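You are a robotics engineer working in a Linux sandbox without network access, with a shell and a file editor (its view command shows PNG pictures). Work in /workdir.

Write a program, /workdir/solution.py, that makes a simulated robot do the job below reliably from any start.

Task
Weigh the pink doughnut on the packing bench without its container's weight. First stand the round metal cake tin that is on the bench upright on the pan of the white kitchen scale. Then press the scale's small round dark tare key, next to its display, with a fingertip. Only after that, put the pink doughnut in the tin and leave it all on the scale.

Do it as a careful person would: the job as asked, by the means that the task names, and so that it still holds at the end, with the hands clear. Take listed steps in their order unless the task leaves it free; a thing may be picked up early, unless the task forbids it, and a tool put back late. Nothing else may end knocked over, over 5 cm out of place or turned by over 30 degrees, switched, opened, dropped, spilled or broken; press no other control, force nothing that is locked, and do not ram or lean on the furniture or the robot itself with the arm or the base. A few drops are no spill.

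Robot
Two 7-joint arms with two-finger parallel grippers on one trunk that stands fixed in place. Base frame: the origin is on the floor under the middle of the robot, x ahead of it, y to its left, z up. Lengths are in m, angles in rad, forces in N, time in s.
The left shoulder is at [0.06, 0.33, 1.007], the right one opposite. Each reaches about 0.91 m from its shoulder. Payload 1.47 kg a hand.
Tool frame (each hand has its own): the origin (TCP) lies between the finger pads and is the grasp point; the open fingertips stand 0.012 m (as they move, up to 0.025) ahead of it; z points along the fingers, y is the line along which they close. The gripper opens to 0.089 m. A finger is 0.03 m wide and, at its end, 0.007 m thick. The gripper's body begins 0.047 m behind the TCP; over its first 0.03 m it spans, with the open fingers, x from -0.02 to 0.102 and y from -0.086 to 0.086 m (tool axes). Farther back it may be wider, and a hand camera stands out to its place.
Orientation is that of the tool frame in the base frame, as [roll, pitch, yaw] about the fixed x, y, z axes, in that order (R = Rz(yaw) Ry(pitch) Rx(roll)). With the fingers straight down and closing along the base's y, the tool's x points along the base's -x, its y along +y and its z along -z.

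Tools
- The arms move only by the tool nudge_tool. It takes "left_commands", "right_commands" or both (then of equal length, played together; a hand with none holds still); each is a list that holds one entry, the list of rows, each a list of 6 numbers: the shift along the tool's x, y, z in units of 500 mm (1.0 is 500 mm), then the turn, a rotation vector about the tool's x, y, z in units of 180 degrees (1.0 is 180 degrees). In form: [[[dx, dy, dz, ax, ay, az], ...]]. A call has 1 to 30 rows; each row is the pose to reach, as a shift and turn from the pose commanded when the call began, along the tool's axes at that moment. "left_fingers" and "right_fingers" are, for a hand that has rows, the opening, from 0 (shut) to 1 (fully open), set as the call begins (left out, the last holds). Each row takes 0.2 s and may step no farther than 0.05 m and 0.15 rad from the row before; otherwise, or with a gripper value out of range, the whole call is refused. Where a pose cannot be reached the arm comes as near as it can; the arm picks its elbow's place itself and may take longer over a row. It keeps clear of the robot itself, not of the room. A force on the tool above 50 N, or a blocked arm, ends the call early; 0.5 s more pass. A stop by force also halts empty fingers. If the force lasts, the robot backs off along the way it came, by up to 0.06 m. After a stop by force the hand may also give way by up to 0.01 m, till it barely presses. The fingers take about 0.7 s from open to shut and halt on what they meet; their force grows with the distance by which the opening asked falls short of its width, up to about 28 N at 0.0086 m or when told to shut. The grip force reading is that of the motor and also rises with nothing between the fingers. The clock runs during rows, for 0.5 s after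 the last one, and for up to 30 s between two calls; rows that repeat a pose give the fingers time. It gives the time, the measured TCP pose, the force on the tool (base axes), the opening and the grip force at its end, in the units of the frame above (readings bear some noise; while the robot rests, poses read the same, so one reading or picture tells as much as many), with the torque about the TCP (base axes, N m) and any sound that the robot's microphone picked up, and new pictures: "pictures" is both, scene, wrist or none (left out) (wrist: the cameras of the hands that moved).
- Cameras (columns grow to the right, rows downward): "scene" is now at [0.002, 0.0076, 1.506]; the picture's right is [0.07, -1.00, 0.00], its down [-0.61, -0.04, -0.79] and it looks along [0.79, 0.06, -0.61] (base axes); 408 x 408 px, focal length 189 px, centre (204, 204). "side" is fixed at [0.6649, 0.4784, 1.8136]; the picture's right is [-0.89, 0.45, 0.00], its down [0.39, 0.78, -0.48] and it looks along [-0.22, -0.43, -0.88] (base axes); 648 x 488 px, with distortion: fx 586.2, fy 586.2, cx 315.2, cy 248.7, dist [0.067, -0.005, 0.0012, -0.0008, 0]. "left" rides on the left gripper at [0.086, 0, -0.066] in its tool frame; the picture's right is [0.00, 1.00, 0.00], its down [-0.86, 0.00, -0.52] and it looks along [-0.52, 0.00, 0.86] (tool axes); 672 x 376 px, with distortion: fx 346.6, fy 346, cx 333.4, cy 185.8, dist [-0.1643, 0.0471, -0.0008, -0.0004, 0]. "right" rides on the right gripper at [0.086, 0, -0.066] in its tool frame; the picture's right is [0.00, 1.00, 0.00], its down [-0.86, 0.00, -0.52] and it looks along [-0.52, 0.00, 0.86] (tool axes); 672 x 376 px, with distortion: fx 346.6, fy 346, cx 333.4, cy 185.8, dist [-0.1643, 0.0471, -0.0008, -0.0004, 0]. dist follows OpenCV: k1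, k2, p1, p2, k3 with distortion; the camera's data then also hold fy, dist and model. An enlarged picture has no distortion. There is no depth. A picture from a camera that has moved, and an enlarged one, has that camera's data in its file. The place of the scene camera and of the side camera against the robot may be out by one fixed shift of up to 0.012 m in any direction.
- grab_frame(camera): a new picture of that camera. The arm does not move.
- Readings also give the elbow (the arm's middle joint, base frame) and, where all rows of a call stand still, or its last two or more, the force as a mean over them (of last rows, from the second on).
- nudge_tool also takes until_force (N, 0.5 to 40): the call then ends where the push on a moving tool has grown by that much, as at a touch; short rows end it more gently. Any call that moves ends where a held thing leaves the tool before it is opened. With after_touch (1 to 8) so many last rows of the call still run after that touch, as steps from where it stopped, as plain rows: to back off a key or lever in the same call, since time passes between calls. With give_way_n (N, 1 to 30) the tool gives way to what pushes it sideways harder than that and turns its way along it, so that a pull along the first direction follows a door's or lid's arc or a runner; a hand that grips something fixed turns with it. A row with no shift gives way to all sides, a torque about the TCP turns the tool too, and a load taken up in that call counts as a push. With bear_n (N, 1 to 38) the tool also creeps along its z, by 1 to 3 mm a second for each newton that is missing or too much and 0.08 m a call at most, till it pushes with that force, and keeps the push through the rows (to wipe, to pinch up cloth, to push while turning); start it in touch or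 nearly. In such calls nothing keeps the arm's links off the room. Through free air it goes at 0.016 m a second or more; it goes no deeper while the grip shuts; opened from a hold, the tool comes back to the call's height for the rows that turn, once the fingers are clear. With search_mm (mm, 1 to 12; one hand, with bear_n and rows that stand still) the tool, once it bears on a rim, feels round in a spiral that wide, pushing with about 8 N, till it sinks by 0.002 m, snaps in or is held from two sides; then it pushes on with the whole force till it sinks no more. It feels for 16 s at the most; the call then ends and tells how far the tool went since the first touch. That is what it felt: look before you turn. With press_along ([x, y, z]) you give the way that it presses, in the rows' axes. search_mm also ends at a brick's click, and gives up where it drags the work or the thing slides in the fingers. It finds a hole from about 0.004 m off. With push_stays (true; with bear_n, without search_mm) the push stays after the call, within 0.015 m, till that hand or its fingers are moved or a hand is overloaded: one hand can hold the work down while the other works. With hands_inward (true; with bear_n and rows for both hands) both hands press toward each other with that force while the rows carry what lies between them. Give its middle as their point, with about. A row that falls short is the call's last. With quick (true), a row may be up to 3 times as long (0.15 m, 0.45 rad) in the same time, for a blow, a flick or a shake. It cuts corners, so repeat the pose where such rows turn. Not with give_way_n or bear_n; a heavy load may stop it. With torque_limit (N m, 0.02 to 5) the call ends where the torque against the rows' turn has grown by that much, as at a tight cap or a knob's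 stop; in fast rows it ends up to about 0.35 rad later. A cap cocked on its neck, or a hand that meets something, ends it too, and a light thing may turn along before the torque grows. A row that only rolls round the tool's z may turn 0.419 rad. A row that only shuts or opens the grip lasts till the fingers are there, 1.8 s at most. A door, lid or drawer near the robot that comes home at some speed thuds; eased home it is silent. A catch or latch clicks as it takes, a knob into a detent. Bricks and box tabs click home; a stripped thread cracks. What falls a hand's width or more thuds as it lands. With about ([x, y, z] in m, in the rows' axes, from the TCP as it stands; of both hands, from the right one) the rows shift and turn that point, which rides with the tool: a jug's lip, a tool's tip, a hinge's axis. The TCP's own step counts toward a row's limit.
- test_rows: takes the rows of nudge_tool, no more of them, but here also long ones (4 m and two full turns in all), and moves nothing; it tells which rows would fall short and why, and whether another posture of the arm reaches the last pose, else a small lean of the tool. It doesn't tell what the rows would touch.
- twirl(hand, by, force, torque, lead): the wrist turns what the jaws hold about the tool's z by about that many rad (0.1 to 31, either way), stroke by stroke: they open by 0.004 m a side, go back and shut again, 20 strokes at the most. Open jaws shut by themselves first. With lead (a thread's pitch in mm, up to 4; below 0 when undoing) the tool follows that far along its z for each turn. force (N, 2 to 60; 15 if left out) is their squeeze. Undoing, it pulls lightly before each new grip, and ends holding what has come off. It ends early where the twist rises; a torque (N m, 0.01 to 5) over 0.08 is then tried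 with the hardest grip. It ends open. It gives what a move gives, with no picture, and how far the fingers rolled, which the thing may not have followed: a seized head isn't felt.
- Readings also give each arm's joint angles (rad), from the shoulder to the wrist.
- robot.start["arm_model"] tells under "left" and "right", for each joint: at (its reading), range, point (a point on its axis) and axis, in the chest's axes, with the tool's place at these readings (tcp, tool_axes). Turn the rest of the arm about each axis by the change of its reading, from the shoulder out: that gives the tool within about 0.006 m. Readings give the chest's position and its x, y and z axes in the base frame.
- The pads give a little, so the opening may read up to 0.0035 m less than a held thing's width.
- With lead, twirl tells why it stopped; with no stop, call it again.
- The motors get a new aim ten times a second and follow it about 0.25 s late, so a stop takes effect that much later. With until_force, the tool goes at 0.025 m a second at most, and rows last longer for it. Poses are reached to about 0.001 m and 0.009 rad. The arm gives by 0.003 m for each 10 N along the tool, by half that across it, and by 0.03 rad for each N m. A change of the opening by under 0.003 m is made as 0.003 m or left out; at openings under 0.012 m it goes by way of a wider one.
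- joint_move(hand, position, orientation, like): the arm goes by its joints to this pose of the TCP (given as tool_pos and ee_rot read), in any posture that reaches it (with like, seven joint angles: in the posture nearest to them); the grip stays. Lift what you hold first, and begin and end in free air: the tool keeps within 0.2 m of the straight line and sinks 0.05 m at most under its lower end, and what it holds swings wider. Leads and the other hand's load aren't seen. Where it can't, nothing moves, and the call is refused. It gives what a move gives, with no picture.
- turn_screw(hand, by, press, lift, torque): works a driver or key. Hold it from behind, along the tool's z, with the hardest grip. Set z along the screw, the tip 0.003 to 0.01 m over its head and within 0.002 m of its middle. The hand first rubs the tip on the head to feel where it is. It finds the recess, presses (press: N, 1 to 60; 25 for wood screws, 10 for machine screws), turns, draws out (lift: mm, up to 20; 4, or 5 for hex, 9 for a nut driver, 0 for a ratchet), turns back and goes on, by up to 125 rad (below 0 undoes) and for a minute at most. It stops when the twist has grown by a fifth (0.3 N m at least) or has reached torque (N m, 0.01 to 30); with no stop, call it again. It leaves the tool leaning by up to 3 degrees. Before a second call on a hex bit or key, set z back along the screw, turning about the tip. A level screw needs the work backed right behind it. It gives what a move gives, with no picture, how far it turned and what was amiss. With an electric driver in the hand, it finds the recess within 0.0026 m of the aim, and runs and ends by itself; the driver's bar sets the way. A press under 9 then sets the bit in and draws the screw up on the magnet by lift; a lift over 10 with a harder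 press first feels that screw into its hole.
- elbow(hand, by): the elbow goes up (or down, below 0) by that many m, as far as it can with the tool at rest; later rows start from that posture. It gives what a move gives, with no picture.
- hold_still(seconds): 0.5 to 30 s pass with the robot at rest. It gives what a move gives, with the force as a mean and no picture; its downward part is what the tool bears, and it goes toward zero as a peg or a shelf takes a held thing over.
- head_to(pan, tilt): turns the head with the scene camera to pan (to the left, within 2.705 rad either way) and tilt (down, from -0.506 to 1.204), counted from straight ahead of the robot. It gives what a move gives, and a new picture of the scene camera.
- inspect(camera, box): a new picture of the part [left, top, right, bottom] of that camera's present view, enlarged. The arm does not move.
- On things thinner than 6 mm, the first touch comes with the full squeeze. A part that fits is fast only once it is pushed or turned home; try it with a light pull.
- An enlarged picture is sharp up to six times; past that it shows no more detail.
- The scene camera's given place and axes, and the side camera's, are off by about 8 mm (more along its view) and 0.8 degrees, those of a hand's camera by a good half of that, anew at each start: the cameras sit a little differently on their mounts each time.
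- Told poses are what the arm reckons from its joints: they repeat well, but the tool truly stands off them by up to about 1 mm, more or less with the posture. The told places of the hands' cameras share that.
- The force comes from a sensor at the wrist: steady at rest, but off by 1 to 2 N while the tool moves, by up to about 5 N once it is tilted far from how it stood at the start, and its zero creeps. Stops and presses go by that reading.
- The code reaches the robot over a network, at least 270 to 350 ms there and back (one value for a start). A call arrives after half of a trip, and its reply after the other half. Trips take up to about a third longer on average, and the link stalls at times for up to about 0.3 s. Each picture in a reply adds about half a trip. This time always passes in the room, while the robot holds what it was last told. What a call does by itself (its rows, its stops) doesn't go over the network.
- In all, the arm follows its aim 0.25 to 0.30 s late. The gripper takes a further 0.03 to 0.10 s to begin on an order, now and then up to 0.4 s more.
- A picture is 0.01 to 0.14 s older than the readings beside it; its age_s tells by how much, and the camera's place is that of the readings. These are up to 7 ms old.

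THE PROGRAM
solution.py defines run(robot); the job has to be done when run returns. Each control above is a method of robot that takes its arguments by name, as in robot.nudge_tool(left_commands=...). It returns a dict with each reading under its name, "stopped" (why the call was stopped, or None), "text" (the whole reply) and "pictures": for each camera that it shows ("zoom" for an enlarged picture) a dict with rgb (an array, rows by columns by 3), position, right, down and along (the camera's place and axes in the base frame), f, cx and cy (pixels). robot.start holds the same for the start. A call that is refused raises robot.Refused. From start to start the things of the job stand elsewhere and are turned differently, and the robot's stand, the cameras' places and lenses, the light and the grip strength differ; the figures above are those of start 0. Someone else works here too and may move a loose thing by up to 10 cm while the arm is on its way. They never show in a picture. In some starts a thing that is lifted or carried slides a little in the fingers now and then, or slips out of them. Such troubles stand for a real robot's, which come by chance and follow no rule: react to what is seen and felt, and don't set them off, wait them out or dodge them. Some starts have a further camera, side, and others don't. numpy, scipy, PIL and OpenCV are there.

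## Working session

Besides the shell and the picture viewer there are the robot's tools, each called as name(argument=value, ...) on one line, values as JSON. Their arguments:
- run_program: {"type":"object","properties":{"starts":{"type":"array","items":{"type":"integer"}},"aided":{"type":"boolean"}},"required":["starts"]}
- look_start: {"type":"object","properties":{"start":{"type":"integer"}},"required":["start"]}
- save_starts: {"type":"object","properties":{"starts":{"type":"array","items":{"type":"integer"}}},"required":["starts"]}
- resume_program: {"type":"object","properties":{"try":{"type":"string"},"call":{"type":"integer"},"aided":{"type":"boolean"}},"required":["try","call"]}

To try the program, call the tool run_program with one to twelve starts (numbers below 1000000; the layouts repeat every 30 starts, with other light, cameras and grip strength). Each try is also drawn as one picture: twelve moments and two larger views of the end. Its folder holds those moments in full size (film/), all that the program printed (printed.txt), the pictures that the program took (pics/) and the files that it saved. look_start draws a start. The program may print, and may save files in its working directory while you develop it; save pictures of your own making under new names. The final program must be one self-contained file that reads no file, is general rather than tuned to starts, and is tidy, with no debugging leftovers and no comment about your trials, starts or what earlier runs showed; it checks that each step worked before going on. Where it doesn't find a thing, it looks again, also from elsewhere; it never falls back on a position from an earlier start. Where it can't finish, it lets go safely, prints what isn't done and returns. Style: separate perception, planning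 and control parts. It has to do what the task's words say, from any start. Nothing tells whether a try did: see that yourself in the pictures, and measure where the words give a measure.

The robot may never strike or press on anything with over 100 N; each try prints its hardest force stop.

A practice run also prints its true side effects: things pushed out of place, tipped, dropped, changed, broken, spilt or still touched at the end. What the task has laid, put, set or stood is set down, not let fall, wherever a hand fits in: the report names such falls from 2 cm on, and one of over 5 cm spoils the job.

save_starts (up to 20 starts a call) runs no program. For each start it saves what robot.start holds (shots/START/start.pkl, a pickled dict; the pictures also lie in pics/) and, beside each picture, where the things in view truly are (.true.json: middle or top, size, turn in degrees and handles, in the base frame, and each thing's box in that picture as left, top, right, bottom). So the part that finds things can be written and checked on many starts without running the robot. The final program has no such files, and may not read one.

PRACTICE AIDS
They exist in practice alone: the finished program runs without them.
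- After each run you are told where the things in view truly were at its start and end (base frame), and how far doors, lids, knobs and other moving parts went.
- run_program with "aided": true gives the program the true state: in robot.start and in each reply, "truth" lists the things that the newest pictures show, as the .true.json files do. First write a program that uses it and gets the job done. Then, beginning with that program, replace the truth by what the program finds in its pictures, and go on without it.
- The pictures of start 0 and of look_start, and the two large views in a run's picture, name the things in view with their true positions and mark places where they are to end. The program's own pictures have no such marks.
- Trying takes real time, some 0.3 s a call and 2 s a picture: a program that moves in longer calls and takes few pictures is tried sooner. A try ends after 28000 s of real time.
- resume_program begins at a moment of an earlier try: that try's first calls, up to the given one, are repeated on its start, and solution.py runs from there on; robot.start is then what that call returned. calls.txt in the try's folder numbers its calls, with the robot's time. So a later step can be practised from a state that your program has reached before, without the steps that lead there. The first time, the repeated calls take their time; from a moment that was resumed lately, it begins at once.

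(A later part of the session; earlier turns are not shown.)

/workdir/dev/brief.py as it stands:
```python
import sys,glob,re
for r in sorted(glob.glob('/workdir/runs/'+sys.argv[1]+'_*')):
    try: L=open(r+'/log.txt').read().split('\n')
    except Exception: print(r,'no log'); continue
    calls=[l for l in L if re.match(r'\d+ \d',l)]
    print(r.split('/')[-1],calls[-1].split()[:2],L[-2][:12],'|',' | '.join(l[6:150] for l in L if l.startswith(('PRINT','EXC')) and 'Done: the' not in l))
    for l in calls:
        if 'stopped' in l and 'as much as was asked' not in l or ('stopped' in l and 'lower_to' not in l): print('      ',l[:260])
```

run_program(starts=[3,10,12,13,14,15,16,17,18,19,20,21], aided=true)

```text
start 3: the program ran to its end; ended at 127 s after 72 calls; force stops 0; side effects: none; picture: runs/016_start3/film.png
truly, at the start (base frame, m): round cake tin middle [0.67, -0.28, 0.89], turned 0.0 degrees; kitchen scale pan top [0.608, -0.01, 0.868], turned -90.0 degrees; kitchen scale tare button middle [0.504, -0.065, 0.869], slid to -0.0 (shut 0.0, open 0.002); doughnut middle [0.77, 0.11, 0.866]; cookie middle [0.565, 0.235, 0.861], turned 0.0 degrees; sponge middle [0.53, -0.7, 0.866]; kitchen scale middle [0.59, -0.01, 0.859], turned -90.0 degrees; cookie middle [0.675, 0.235, 0.861], turned 70.0 degrees; baking tray middle [0.62, 0.35, 0.859], turned 90.0 degrees
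truly, at the end (base frame, m): round cake tin middle [0.606, -0.009, 0.908], turned 26.0 degrees; kitchen scale pan top [0.608, -0.01, 0.868], turned -90.0 degrees; kitchen scale tare button middle [0.504, -0.065, 0.869], slid to -0.0 (shut 0.0, open 0.002); doughnut middle [0.598, -0.003, 0.889]; bread roll middle [0.561, 0.465, 0.877]; order card middle [0.55, -0.38, 0.85], turned -85.0 degrees; bread roll middle [0.68, 0.459, 0.877]; baking tray middle [0.62, 0.35, 0.859], turned 90.0 degrees; doughnut middle [0.68, 0.345, 0.87]; cookie middle [0.565, 0.235, 0.861], turned 0.0 degrees; desk fan vanes middle [0.845, -0.627, 1.115], turned to 0.0 degrees (shut 0.0, open 180.0); order card middle [0.55, -0.23, 0.85], turned -90.0 degrees; sponge middle [0.53, -0.7, 0.866]
truly, parts that move: kitchen scale tare button slides from 0 (shut) to 2 (open) mm: -0 at the start, -0 to 1.3 on the way, -0 at the end; desk fan speed dial turns from 0 (shut) to 120 (open) degrees: 0 at the start, 0 to 0 on the way, 0 at the end; desk fan vanes turns from 0 (shut) to 180 (open) degrees: 0 at the start, 0 to 0 on the way, 0 at the end
Done: the doughnut lies in the tin on the tared scale.

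start 10: the program ran to its end; ended at 129 s after 71 calls; force stops 0; side effects: none; picture: runs/016_start10/film.png
truly, at the start (base frame, m): round cake tin middle [0.67, -0.33, 0.89], turned 0.0 degrees; kitchen scale pan top [0.608, -0.06, 0.868], turned -90.0 degrees; kitchen scale tare button middle [0.504, -0.115, 0.869], slid to -0.0 (shut 0.0, open 0.002); doughnut middle [0.77, 0.06, 0.866]; cookie middle [0.565, 0.185, 0.861], turned 0.0 degrees; order card middle [0.55, -0.28, 0.85], turned -90.0 degrees; kitchen scale middle [0.59, -0.06, 0.859], turned -90.0 degrees
truly, at the end (base frame, m): round cake tin middle [0.608, -0.059, 0.908], turned 26.0 degrees; kitchen scale pan top [0.608, -0.06, 0.868], turned -90.0 degrees; kitchen scale tare button middle [0.504, -0.115, 0.869], slid to -0.0 (shut 0.0, open 0.002); doughnut middle [0.598, -0.053, 0.889]; bread roll middle [0.561, 0.415, 0.877]; order card middle [0.55, -0.43, 0.85], turned -85.0 degrees; bread roll middle [0.68, 0.409, 0.877]; order card middle [0.55, -0.28, 0.85], turned -90.0 degrees; baking tray middle [0.62, 0.3, 0.859], turned 90.0 degrees; doughnut middle [0.68, 0.295, 0.87]; spray bottle trigger middle [0.89, -0.393, 1.075], turned to -0.0 degrees (shut 0.0, open 20.0); cookie middle [0.565, 0.185, 0.861], turned 0.0 degrees
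truly, parts that move: kitchen scale tare button slides from 0 (shut) to 2 (open) mm: -0 at the start, -0 to 1.2 on the way, -0 at the end; spray bottle trigger turns from 0 (shut) to 20 (open) degrees: -0 at the start, -0 to -0 on the way, -0 at the end
Done: the doughnut lies in the tin on the tared scale.

start 12: the program ran to its end; ended at 168 s after 87 calls; force stops 0; side effects: none; picture: runs/016_start12/film.png
truly, at the start (base frame, m): round cake tin middle [0.276, -0.742, 0.89], turned -45.0 degrees; kitchen scale pan top [0.423, -0.508, 0.868], turned -135.0 degrees; kitchen scale tare button middle [0.311, -0.473, 0.869], slid to -0.0 (shut 0.0, open 0.002); doughnut middle [0.622, -0.537, 0.866]; order card middle [0.12, -0.728, 0.85], turned -130.0 degrees; order card middle [0.227, -0.622, 0.85], turned -135.0 degrees; desk fan vanes middle [0.155, -1.112, 1.115], turned to 0.0 degrees (shut 0.0, open 180.0); sponge middle [-0.12, -0.94, 0.866]; spray bottle middle [0.361, -0.969, 0.985], turned -135.0 degrees; rubber stamp middle [0.41, -0.749, 0.889], turned -130.0 degrees
truly, at the end (base frame, m): round cake tin middle [0.423, -0.507, 0.908], turned -8.0 degrees; kitchen scale pan top [0.423, -0.508, 0.868], turned -135.0 degrees; kitchen scale tare button middle [0.311, -0.473, 0.869], slid to -0.0 (shut 0.0, open 0.002); doughnut middle [0.415, -0.502, 0.889]; kitchen scale middle [0.41, -0.495, 0.859], turned -135.0 degrees; cookie middle [0.566, -0.304, 0.861], turned -45.0 degrees; cookie middle [0.644, -0.382, 0.861], turned 25.0 degrees; doughnut middle [0.725, -0.307, 0.87]
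truly, parts that move: kitchen scale tare button slides from 0 (shut) to 2 (open) mm: -0 at the start, -0 to 1.5 on the way, -0 at the end; desk fan vanes turns from 0 (shut) to 180 (open) degrees: 0 at the start, 0 to 0 on the way, 0 at the end; spray bottle trigger turns from 0 (shut) to 20 (open) degrees: -0 at the start, -0 to -0 on the way, -0 at the end; desk fan speed dial turns from 0 (shut) to 120 (open) degrees: 0 at the start, 0 to 0 on the way, 0 at the end
Done: the doughnut lies in the tin on the tared scale.

start 13: the program ran to its end; ended at 121 s after 71 calls; force stops 0; side effects: none; picture: runs/016_start13/film.png
truly, at the start (base frame, m): round cake tin middle [0.77, -0.38, 0.89], turned 0.0 degrees; kitchen scale pan top [0.708, -0.11, 0.868], turned -90.0 degrees; kitchen scale tare button middle [0.604, -0.165, 0.869], slid to -0.0 (shut 0.0, open 0.002); doughnut middle [0.87, 0.01, 0.866]; order card middle [0.65, -0.33, 0.85], turned -90.0 degrees; cookie middle [0.665, 0.135, 0.861], turned 0.0 degrees
truly, at the end (base frame, m): round cake tin middle [0.71, -0.107, 0.908], turned 21.0 degrees; kitchen scale pan top [0.708, -0.11, 0.868], turned -90.0 degrees; kitchen scale tare button middle [0.604, -0.165, 0.869], slid to -0.0 (shut 0.0, open 0.002); doughnut middle [0.692, -0.112, 0.889]; bread roll middle [0.661, 0.365, 0.877]; order card middle [0.65, -0.48, 0.85], turned -85.0 degrees; order card middle [0.65, -0.33, 0.85], turned -90.0 degrees
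truly, parts that move: kitchen scale tare button slides from 0 (shut) to 2 (open) mm: -0 at the start, -0 to 1.3 on the way, -0 at the end
Done: the doughnut lies in the tin on the tared scale.

start 14: the program ran to its end; ended at 123 s after 71 calls; force stops 0; side effects: none; picture: runs/016_start14/film.png
truly, at the start (base frame, m): round cake tin middle [0.67, -0.28, 0.89], turned 0.0 degrees; kitchen scale pan top [0.608, -0.01, 0.868], turned -90.0 degrees; kitchen scale tare button middle [0.504, -0.065, 0.869], slid to -0.0 (shut 0.0, open 0.002); doughnut middle [0.77, 0.11, 0.866]; kitchen scale middle [0.59, -0.01, 0.859], turned -90.0 degrees; order card middle [0.55, -0.23, 0.85], turned -90.0 degrees; order card middle [0.55, -0.38, 0.85], turned -85.0 degrees; cookie middle [0.565, 0.235, 0.861], turned 0.0 degrees; cookie middle [0.675, 0.235, 0.861], turned 70.0 degrees
truly, at the end (base frame, m): round cake tin middle [0.606, -0.012, 0.908], turned 26.0 degrees; kitchen scale pan top [0.608, -0.01, 0.868], turned -90.0 degrees; kitchen scale tare button middle [0.504, -0.065, 0.869], slid to -0.0 (shut 0.0, open 0.002); doughnut middle [0.599, -0.007, 0.889]; bread roll middle [0.561, 0.465, 0.877]; order card middle [0.55, -0.38, 0.85], turned -85.0 degrees; bread roll middle [0.68, 0.459, 0.877]; baking tray middle [0.62, 0.35, 0.859], turned 90.0 degrees; doughnut middle [0.68, 0.345, 0.87]; cookie middle [0.565, 0.235, 0.861], turned 0.0 degrees; order card middle [0.55, -0.23, 0.85], turned -90.0 degrees; desk fan vanes middle [0.845, -0.627, 1.115], turned to 0.0 degrees (shut 0.0, open 180.0); sponge middle [0.53, -0.7, 0.866]
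truly, parts that move: kitchen scale tare button slides from 0 (shut) to 2 (open) mm: -0 at the start, -0 to 1.3 on the way, -0 at the end; desk fan speed dial turns from 0 (shut) to 120 (open) degrees: 0 at the start, 0 to 0 on the way, 0 at the end; desk fan vanes turns from 0 (shut) to 180 (open) degrees: 0 at the start, 0 to 0 on the way, 0 at the end
Done: the doughnut lies in the tin on the tared scale.

start 15: the program ran to its end; ended at 124 s after 73 calls; force stops 0; side effects: none; picture: runs/016_start15/film.png
truly, at the start (base frame, m): round cake tin middle [0.67, -0.33, 0.89], turned 0.0 degrees; kitchen scale pan top [0.608, -0.06, 0.868], turned -90.0 degrees; kitchen scale tare button middle [0.504, -0.115, 0.869], slid to -0.0 (shut 0.0, open 0.002); doughnut middle [0.77, 0.06, 0.866]; cookie middle [0.565, 0.185, 0.861], turned 0.0 degrees; kitchen scale middle [0.59, -0.06, 0.859], turned -90.0 degrees; order card middle [0.55, -0.28, 0.85], turned -90.0 degrees; cookie middle [0.675, 0.185, 0.861], turned 70.0 degrees
truly, at the end (base frame, m): round cake tin middle [0.611, -0.057, 0.908], turned 23.0 degrees; kitchen scale pan top [0.608, -0.06, 0.868], turned -90.0 degrees; kitchen scale tare button middle [0.504, -0.115, 0.869], slid to -0.0 (shut 0.0, open 0.002); doughnut middle [0.603, -0.051, 0.889]; bread roll middle [0.561, 0.415, 0.877]; order card middle [0.55, -0.43, 0.85], turned -85.0 degrees; bread roll middle [0.68, 0.409, 0.877]; order card middle [0.55, -0.28, 0.85], turned -90.0 degrees; baking tray middle [0.62, 0.3, 0.859], turned 90.0 degrees; doughnut middle [0.68, 0.295, 0.87]; cookie middle [0.565, 0.185, 0.861], turned 0.0 degrees
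truly, parts that move: kitchen scale tare button slides from 0 (shut) to 2 (open) mm: -0 at the start, -0 to 1.3 on the way, -0 at the end; desk fan speed dial turns from 0 (shut) to 120 (open) degrees: 0 at the start, 0 to 0 on the way, 0 at the end; desk fan vanes turns from 0 (shut) to 180 (open) degrees: 0 at the start, 0 to 0 on the way, 0 at the end
Done: the doughnut lies in the tin on the tared scale.

start 16: the program ran to its end; ended at 129 s after 71 calls; force stops 0; side effects: none; picture: runs/016_start16/film.png
truly, at the start (base frame, m): round cake tin middle [0.67, -0.23, 0.89], turned 0.0 degrees; kitchen scale pan top [0.608, 0.04, 0.868], turned -90.0 degrees; kitchen scale tare button middle [0.504, -0.015, 0.869], slid to -0.0 (shut 0.0, open 0.002); doughnut middle [0.77, 0.16, 0.866]; sponge middle [0.53, -0.65, 0.866]
truly, at the end (base frame, m): round cake tin middle [0.608, 0.04, 0.908], turned 26.0 degrees; kitchen scale pan top [0.608, 0.04, 0.868], turned -90.0 degrees; kitchen scale tare button middle [0.504, -0.015, 0.869], slid to -0.0 (shut 0.0, open 0.002); doughnut middle [0.602, 0.044, 0.889]; bread roll middle [0.561, 0.515, 0.877]; order card middle [0.55, -0.33, 0.85], turned -85.0 degrees; baking tray middle [0.62, 0.4, 0.859], turned 90.0 degrees; cookie middle [0.565, 0.285, 0.861], turned 0.0 degrees; bread roll middle [0.68, 0.509, 0.877]; doughnut middle [0.68, 0.395, 0.87]; desk fan vanes middle [0.845, -0.577, 1.115], turned to 0.0 degrees (shut 0.0, open 180.0); sponge middle [0.53, -0.65, 0.866]; cookie middle [0.675, 0.285, 0.861], turned 70.0 degrees
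truly, parts that move: kitchen scale tare button slides from 0 (shut) to 2 (open) mm: -0 at the start, -0 to 1.4 on the way, -0 at the end; spray bottle trigger turns from 0 (shut) to 20 (open) degrees: -0 at the start, -0 to -0 on the way, -0 at the end; desk fan speed dial turns from 0 (shut) to 120 (open) degrees: 0 at the start, 0 to 0 on the way, 0 at the end; desk fan vanes turns from 0 (shut) to 180 (open) degrees: 0 at the start, 0 to 0 on the way, 0 at the end
Done: the doughnut lies in the tin on the tared scale.

start 17: the program ran to its end; ended at 129 s after 71 calls; force stops 0; side effects: none; picture: runs/016_start17/film.png
truly, at the start (base frame, m): round cake tin middle [0.77, -0.33, 0.89], turned 0.0 degrees; kitchen scale pan top [0.708, -0.06, 0.868], turned -90.0 degrees; kitchen scale tare button middle [0.604, -0.115, 0.869], slid to -0.0 (shut 0.0, open 0.002); doughnut middle [0.87, 0.06, 0.866]; cookie middle [0.665, 0.185, 0.861], turned 0.0 degrees; kitchen scale middle [0.69, -0.06, 0.859], turned -90.0 degrees
truly, at the end (base frame, m): round cake tin middle [0.708, -0.057, 0.908], turned 21.0 degrees; kitchen scale pan top [0.708, -0.06, 0.868], turned -90.0 degrees; kitchen scale tare button middle [0.604, -0.115, 0.869], slid to -0.0 (shut 0.0, open 0.002); doughnut middle [0.696, -0.049, 0.889]; bread roll middle [0.661, 0.415, 0.877]; order card middle [0.65, -0.43, 0.85], turned -85.0 degrees; order card middle [0.65, -0.28, 0.85], turned -90.0 degrees
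truly, parts that move: kitchen scale tare button slides from 0 (shut) to 2 (open) mm: -0 at the start, -0 to 1.4 on the way, -0 at the end; spray bottle trigger turns from 0 (shut) to 20 (open) degrees: -0 at the start, -0 to -0 on the way, -0 at the end
Done: the doughnut lies in the tin on the tared scale.

start 18: the program ran to its end; ended at 133 s after 73 calls; force stops 0; side effects: none; picture: runs/016_start18/film.png
truly, at the start (base frame, m): round cake tin middle [0.72, -0.28, 0.89], turned 0.0 degrees; kitchen scale pan top [0.658, -0.01, 0.868], turned -90.0 degrees; kitchen scale tare button middle [0.554, -0.065, 0.869], slid to -0.0 (shut 0.0, open 0.002); doughnut middle [0.82, 0.11, 0.866]; sponge middle [0.58, -0.7, 0.866]
truly, at the end (base frame, m): round cake tin middle [0.658, -0.009, 0.908], turned 20.0 degrees; kitchen scale pan top [0.658, -0.01, 0.868], turned -90.0 degrees; kitchen scale tare button middle [0.554, -0.065, 0.869], slid to -0.0 (shut 0.0, open 0.002); doughnut middle [0.647, -0.003, 0.889]; bread roll middle [0.611, 0.465, 0.877]; order card middle [0.6, -0.38, 0.85], turned -85.0 degrees; baking tray middle [0.67, 0.35, 0.859], turned 90.0 degrees; bread roll middle [0.73, 0.459, 0.877]; cookie middle [0.615, 0.235, 0.861], turned 0.0 degrees; order card middle [0.6, -0.23, 0.85], turned -90.0 degrees; doughnut middle [0.73, 0.345, 0.87]
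truly, parts that move: kitchen scale tare button slides from 0 (shut) to 2 (open) mm: -0 at the start, -0 to 1.3 on the way, -0 at the end; desk fan vanes turns from 0 (shut) to 180 (open) degrees: 0 at the start, 0 to 0 on the way, 0 at the end
Done: the doughnut lies in the tin on the tared scale.

start 19: the program ran to its end; ended at 125 s after 70 calls; force stops 0; side effects: none; picture: runs/016_start19/film.png
truly, at the start (base frame, m): round cake tin middle [0.67, -0.38, 0.89], turned 0.0 degrees; kitchen scale pan top [0.608, -0.11, 0.868], turned -90.0 degrees; kitchen scale tare button middle [0.504, -0.165, 0.869], slid to -0.0 (shut 0.0, open 0.002); doughnut middle [0.77, 0.01, 0.866]; sponge middle [0.53, -0.8, 0.866]
truly, at the end (base frame, m): round cake tin middle [0.607, -0.108, 0.908], turned 26.0 degrees; kitchen scale pan top [0.608, -0.11, 0.868], turned -90.0 degrees; kitchen scale tare button middle [0.504, -0.165, 0.869], slid to -0.0 (shut 0.0, open 0.002); doughnut middle [0.597, -0.112, 0.889]; bread roll middle [0.561, 0.365, 0.877]; order card middle [0.55, -0.48, 0.85], turned -85.0 degrees; order card middle [0.55, -0.33, 0.85], turned -90.0 degrees; bread roll middle [0.68, 0.359, 0.877]; baking tray middle [0.62, 0.25, 0.859], turned 90.0 degrees; doughnut middle [0.68, 0.245, 0.87]
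truly, parts that move: kitchen scale tare button slides from 0 (shut) to 2 (open) mm: -0 at the start, -0 to 1.3 on the way, -0 at the end; desk fan vanes turns from 0 (shut) to 180 (open) degrees: 0 at the start, 0 to 0 on the way, 0 at the end
Done: the doughnut lies in the tin on the tared scale.

start 20: the program ran to its end; ended at 156 s after 89 calls; force stops 0; side effects: none; picture: runs/016_start20/film.png
truly, at the start (base frame, m): round cake tin middle [0.77, -0.23, 0.89], turned 0.0 degrees; kitchen scale pan top [0.708, 0.04, 0.868], turned -90.0 degrees; kitchen scale tare button middle [0.604, -0.015, 0.869], slid to -0.0 (shut 0.0, open 0.002); doughnut middle [0.87, 0.16, 0.866]; sponge middle [0.63, -0.65, 0.866]; cookie middle [0.665, 0.285, 0.861], turned 0.0 degrees
truly, at the end (base frame, m): round cake tin middle [0.706, 0.039, 0.908], turned 19.0 degrees; kitchen scale pan top [0.708, 0.04, 0.868], turned -90.0 degrees; kitchen scale tare button middle [0.604, -0.015, 0.869], slid to -0.0 (shut 0.0, open 0.002); doughnut middle [0.696, 0.044, 0.889]; bread roll middle [0.661, 0.515, 0.877]; order card middle [0.65, -0.33, 0.85], turned -85.0 degrees; cookie middle [0.665, 0.285, 0.861], turned 0.0 degrees; sponge middle [0.63, -0.65, 0.866]; baking tray middle [0.72, 0.4, 0.859], turned 90.0 degrees
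truly, parts that move: kitchen scale tare button slides from 0 (shut) to 2 (open) mm: -0 at the start, -0 to 1.3 on the way, -0 at the end; spray bottle trigger turns from 0 (shut) to 20 (open) degrees: -0 at the start, -0 to -0 on the way, -0 at the end; desk fan speed dial turns from 0 (shut) to 120 (open) degrees: 0 at the start, 0 to 0 on the way, 0 at the end; desk fan vanes turns from 0 (shut) to 180 (open) degrees: 0 at the start, 0 to 0 on the way, 0 at the end
Setback: the fingers did not close on the tin's wall.
Done: the doughnut lies in the tin on the tared scale.

start 21: the program ran to its end; ended at 131 s after 74 calls; force stops 0; side effects: none; picture: runs/016_start21/film.png
truly, at the start (base frame, m): round cake tin middle [0.67, -0.23, 0.89], turned 0.0 degrees; kitchen scale pan top [0.608, 0.04, 0.868], turned -90.0 degrees; kitchen scale tare button middle [0.504, -0.015, 0.869], slid to -0.0 (shut 0.0, open 0.002); doughnut middle [0.77, 0.16, 0.866]; sponge middle [0.53, -0.65, 0.866]
truly, at the end (base frame, m): round cake tin middle [0.609, 0.047, 0.908], turned 21.0 degrees; kitchen scale pan top [0.608, 0.04, 0.868], turned -90.0 degrees; kitchen scale tare button middle [0.504, -0.015, 0.869], slid to -0.0 (shut 0.0, open 0.002); doughnut middle [0.599, 0.054, 0.889]; bread roll middle [0.561, 0.515, 0.877]; order card middle [0.55, -0.33, 0.85], turned -85.0 degrees; baking tray middle [0.62, 0.4, 0.859], turned 90.0 degrees; cookie middle [0.565, 0.285, 0.861], turned 0.0 degrees; bread roll middle [0.68, 0.509, 0.877]; doughnut middle [0.68, 0.395, 0.87]; desk fan vanes middle [0.845, -0.577, 1.115], turned to 0.0 degrees (shut 0.0, open 180.0); sponge middle [0.53, -0.65, 0.866]; cookie middle [0.675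, 0.285, 0.861], turned 70.0 degrees
truly, parts that move: kitchen scale tare button slides from 0 (shut) to 2 (open) mm: -0 at the start, -0 to 1.4 on the way, -0 at the end; spray bottle trigger turns from 0 (shut) to 20 (open) degrees: -0 at the start, -0 to -0 on the way, -0 at the end; desk fan speed dial turns from 0 (shut) to 120 (open) degrees: 0 at the start, 0 to 0 on the way, 0 at the end; desk fan vanes turns from 0 (shut) to 180 (open) degrees: 0 at the start, 0 to 0 on the way, 0 at the end
Done: the doughnut lies in the tin on the tared scale.
```

```bash
cd /workdir; python dev/brief.py 016; sed -n '/scan/,/set_down/p' runs/016_start20/log.txt | cut -c1-170 | head -70; sed -n '/grip_tin/,/let_go/p' runs/016_start21/log.txt | cut -c1-170 | head -30
```

```text
016_start10 ['71', '128.3'] bench 0.8509 | 
016_start12 ['87', '167.4'] bench 0.8503 | 
016_start13 ['71', '121.3'] bench 0.8509 | 
016_start14 ['71', '122.5'] bench 0.8487 | 
016_start15 ['73', '123.6'] bench 0.8509 | 
016_start16 ['71', '129.2'] bench 0.8498 | 
016_start17 ['71', '129.1'] bench 0.8518 | 
016_start18 ['73', '132.9'] bench 0.8506 | 
016_start19 ['70', '124.7'] bench 0.8505 | 
016_start20 ['89', '155.5'] bench 0.8512 | Setback: the fingers did not close on the tin's wall.
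016_start21 ['74', '131.1'] bench 0.8519 | 
016_start3 ['72', '126.7'] bench 0.8498 | 
14 28.2 r move<travel<scan 6 [0.7514, -0.1554, 1.1475] F [-0.3, -0.5, 0.0] w 0.0888   
15 pic 015_scan
16 30.2 r move<travel<scan 2 [0.7314, -0.0897, 1.1477] F [-0.3, -0.6, -0.3] w 0.0888   
17 pic 017_scan
18 32.4 r move<travel<scan 2 [0.7071, -0.1328, 1.1486] F [-0.2, -0.6, 0.1] w 0.0888   
19 pic 019_scan
    find_tin [ 0.769  -0.2298  0.9318]
    tin_transfers [array([0.14, 0.5 ]), array([0.14, 0.5 ])]
20 test {}
21 38.3 r move<travel<grip_tin 7 [0.775, -0.2939, 0.9891] F [-0.3, -0.5, 0.0] w 0.0376   
22 pic 022_grip_tin
    find_tin [ 0.7698 -0.2307  0.9312]
23 40.8 r move<grip_tin<stand_tin_on_pan 1 [0.7766, -0.2945, 0.9663] F [0.0, -0.4, 0.0] w 0.0376   
24 43.5 r feel<grip_tin<stand_tin_on_pan 6 [0.7765, -0.2951, 0.9189] F [-0.2, -0.3, 0.2] w 0.0376   
25 46.1 r set_fingers<grip_tin<stand_tin_on_pan 3 [0.7766, -0.2947, 0.918] F [-0.3, -0.4, -0.1] w 0.0   
26 48.0 r set_fingers<let_go<grip_tin 3 [0.7766, -0.2947, 0.918] F [-0.2, -0.5, 0.1] w 0.038   
27 49.6 r move<let_go<grip_tin 4 [0.7765, -0.2952, 0.9886] F [-0.3, -0.4, -0.1] w 0.038   
PRINT Setback: the fingers did not close on the tin's wall.
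28 52.6 r move<travel<look_for 10 [0.63, 0.0062, 1.0977] F [-0.4, -0.2, -0.3] w 0.0888   
29 pic 029_look_for
   ## round cake tin ([0.775, -0.178, 0.89], 0, 0.0, None)
    find_scale (array([ 0.6036, -0.015 ,  0.8722]), np.float64(0.6))
    find_tin [ 0.7735 -0.1769  0.9311]
    find_doughnut None
    shows_zero True
30 pic 030_check_scale
    find_scale (array([ 0.5922, -0.0188,  0.8722]), np.float64(357.0))
31 57.4 r move<travel<scan 5 [0.755, -0.1225, 1.1503] F [-0.3, -0.6, 0.1] w 0.0888   
32 pic 032_scan
33 59.4 r move<travel<scan 2 [0.7328, -0.0579, 1.1495] F [-0.5, -1.1, 0.0] w 0.0888   
34 pic 034_scan
35 61.6 r move<travel<scan 2 [0.7107, -0.102, 1.1508] F [-0.9, -0.5, 0.0] w 0.0888   
36 pic 036_scan
    find_tin [ 0.7734 -0.1778  0.9313]
    tin_transfers [array([0.21, 0.5 ]), array([0.21, 0.5 ])]
37 test {}
38 67.7 r move<travel<grip_tin 7 [0.784, -0.2414, 0.9891] F [0.1, -0.6, -0.3] w 0.038   
39 pic 039_grip_tin
    find_tin [ 0.7745 -0.1785  0.9312]
40 69.5 r move<grip_tin<stand_tin_on_pan 1 [0.7849, -0.2424, 0.9641] F [-0.6, -0.2, -0.3] w 0.038   
41 72.9 r feel<grip_tin<stand_tin_on_pan 6 [0.7861, -0.2431, 0.9198] F [-0.3, -0.2, 0.1] w 0.038   
42 74.8 r set_fingers<grip_tin<stand_tin_on_pan 3 [0.786, -0.243, 0.9195] F [-0.3, -0.4, 0.0] w 0.0076   
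43 76.4 r move<carry_tin<stand_tin_on_pan 3 [0.785, -0.2423, 0.9642] F [-0.4, -0.3, -1.2] w 0.0076   
44 pic 044_hanging_tin
   ## round cake tin ([0.773, -0.18, 0.935], 0, 1.0, None)
    fit_rim (array([ 0.773 , -0.1801,  0.9757]), np.float64(0.26))
45 80.0 r move<carry_tin<stand_tin_on_pan 10 [0.736, -0.0159, 0.9641] F [-0.4, -0.3, -1.3] w 0.0076   
46 pic 046_hanging_tin
   ## round cake tin ([0.706, 0.04, 0.935], 0, 19.0, None)
    fit_rim (array([0.7061, 0.0386, 0.9768]), np.float64(0.24))
47 pic 047_follow_scale
    find_scale (array([ 0.5923, -0.0189,  0.8722]), np.float64(357.1))
48 84.5 r feel<lower_to_contact<set_down_tin 19 [0.7366, -0.0167, 0.9376] F [-0.2, -0.2, 0.0] w 0.0076 stopped in row 12 (right hand): the force on the tool changed by as
64 114.9 l move<travel<scan 7 [0.8485, 0.13, 1.034] F [0.6, -0.3, -2.1] w 0.0888   
65 pic 065_scan
66 117.7 l move<travel<scan 2 [0.8623, 0.1974, 1.0349] F [0.4, -0.7, -1.3] w 0.0888   
67 pic 067_scan
68 119.7 l move<travel<scan 2 [0.8208, 0.1714, 1.0343] F [0.6, -0.5, -1.7] w 0.0888   
69 pic 069_scan
    find_doughnut [0.8709 0.1585 0.8662]
    doughnut_transfers [array([-0.21,  0.61]), array([-0.36,  0.61])]
70 test {}
71 124.9 l move<travel<grip_doughnut 5 [0.8676, 0.1581, 0.92] F [-0.2, -0.6, -1.2] w 0.0888   
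72 pic 072_grip_doughnut
    find_doughnut [0.8703 0.1602 0.8669]
73 126.5 l move<grip_doughnut<put_doughnut_in_tin 1 [0.8706, 0.1598, 0.9064] F [0.6, -0.8, -0.8] w 0.0888   
74 128.4 l move<settle<grip_doughnut 1 [0.8691, 0.1612, 0.9004] F [0.5, -0.6, -1.3] w 0.0888   
75 131.9 l feel<lower_to_contact<grip_doughnut 13 [0.8697, 0.1606, 0.8686] F [0.3, -0.5, -0.7] w 0.0888 stopped in row 13 (left hand): the force on the tool changed by as
76 132.9 l move<grip_doughnut<put_doughnut_in_tin 1 [0.8668, 0.161, 0.8738] F [0.6, -0.7, -1.6] w 0.0888   
77 134.8 l set_fingers<grip_doughnut<put_doughnut_in_tin 3 [0.8667, 0.161, 0.8746] F [0.3, -0.8, -0.9] w 0.0742   
21 38.1 r move<travel<grip_tin 7 [0.6764, -0.293, 0.9874] F [-0.2, 0.3, 0.0] w 0.0376   
22 pic 022_grip_tin
    find_tin [ 0.6702 -0.2307  0.9319]
23 40.0 r move<grip_tin<stand_tin_on_pan 1 [0.6774, -0.2943, 0.9653] F [-0.5, 0.4, 0.0] w 0.0376   
24 43.5 r feel<grip_tin<stand_tin_on_pan 6 [0.6778, -0.2959, 0.9197] F [-0.1, 0.1, -0.1] w 0.0376   
25 45.6 r set_fingers<grip_tin<stand_tin_on_pan 3 [0.6777, -0.2958, 0.9197] F [-0.2, 0.4, 0.0] w 0.0084   
26 47.4 r move<carry_tin<stand_tin_on_pan 4 [0.6774, -0.2949, 0.9643] F [-0.1, -0.2, -1.4] w 0.008   
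27 pic 027_hanging_tin
   ## round cake tin ([0.668, -0.231, 0.935], 2, 1.0, None)
    fit_rim (array([ 0.6681, -0.2333,  0.9774]), np.float64(0.31))
28 51.5 r move<carry_tin<stand_tin_on_pan 12 [0.6396, -0.0121, 0.9655] F [-0.1, 0.2, -1.2] w 0.0067   
29 pic 029_hanging_tin
   ## round cake tin ([0.607, 0.043, 0.936], 6, 24.0, None)
    fit_rim (array([0.605 , 0.0368, 0.9862]), np.float64(0.26))
30 pic 030_follow_scale
    find_scale (array([ 0.4984, -0.0107,  0.8729]), np.float64(358.2))
31 54.0 r move<carry_tin<stand_tin_on_pan 1 [0.6406, -0.0073, 0.965] F [-0.3, 0.3, -1.4] w 0.0067   
32 56.7 r feel<lower_to_contact<set_down_tin 19 [0.6407, -0.0074, 0.9446] F [-0.1, 0.4, 0.1] w 0.0067 stopped in row 9 (right hand): the force on the tool changed by as m
33 57.8 r move<lower_to_contact<set_down_tin 1 [0.6405, -0.0075, 0.9467] F [-0.2, 0.4, -1.2] w 0.0067   
34 59.4 r feel<lower_to_contact<set_down_tin 13 [0.6411, -0.0074, 0.9446] F [0.0, 0.3, 0.1] w 0.0067 stopped in row 3 (right hand): the force on the tool changed by as mu
35 61.3 r set_fingers<let_go<set_down_tin 3 [0.6412, -0.0065, 0.9445] F [-0.3, 0.4, 0.0] w 0.038   
```

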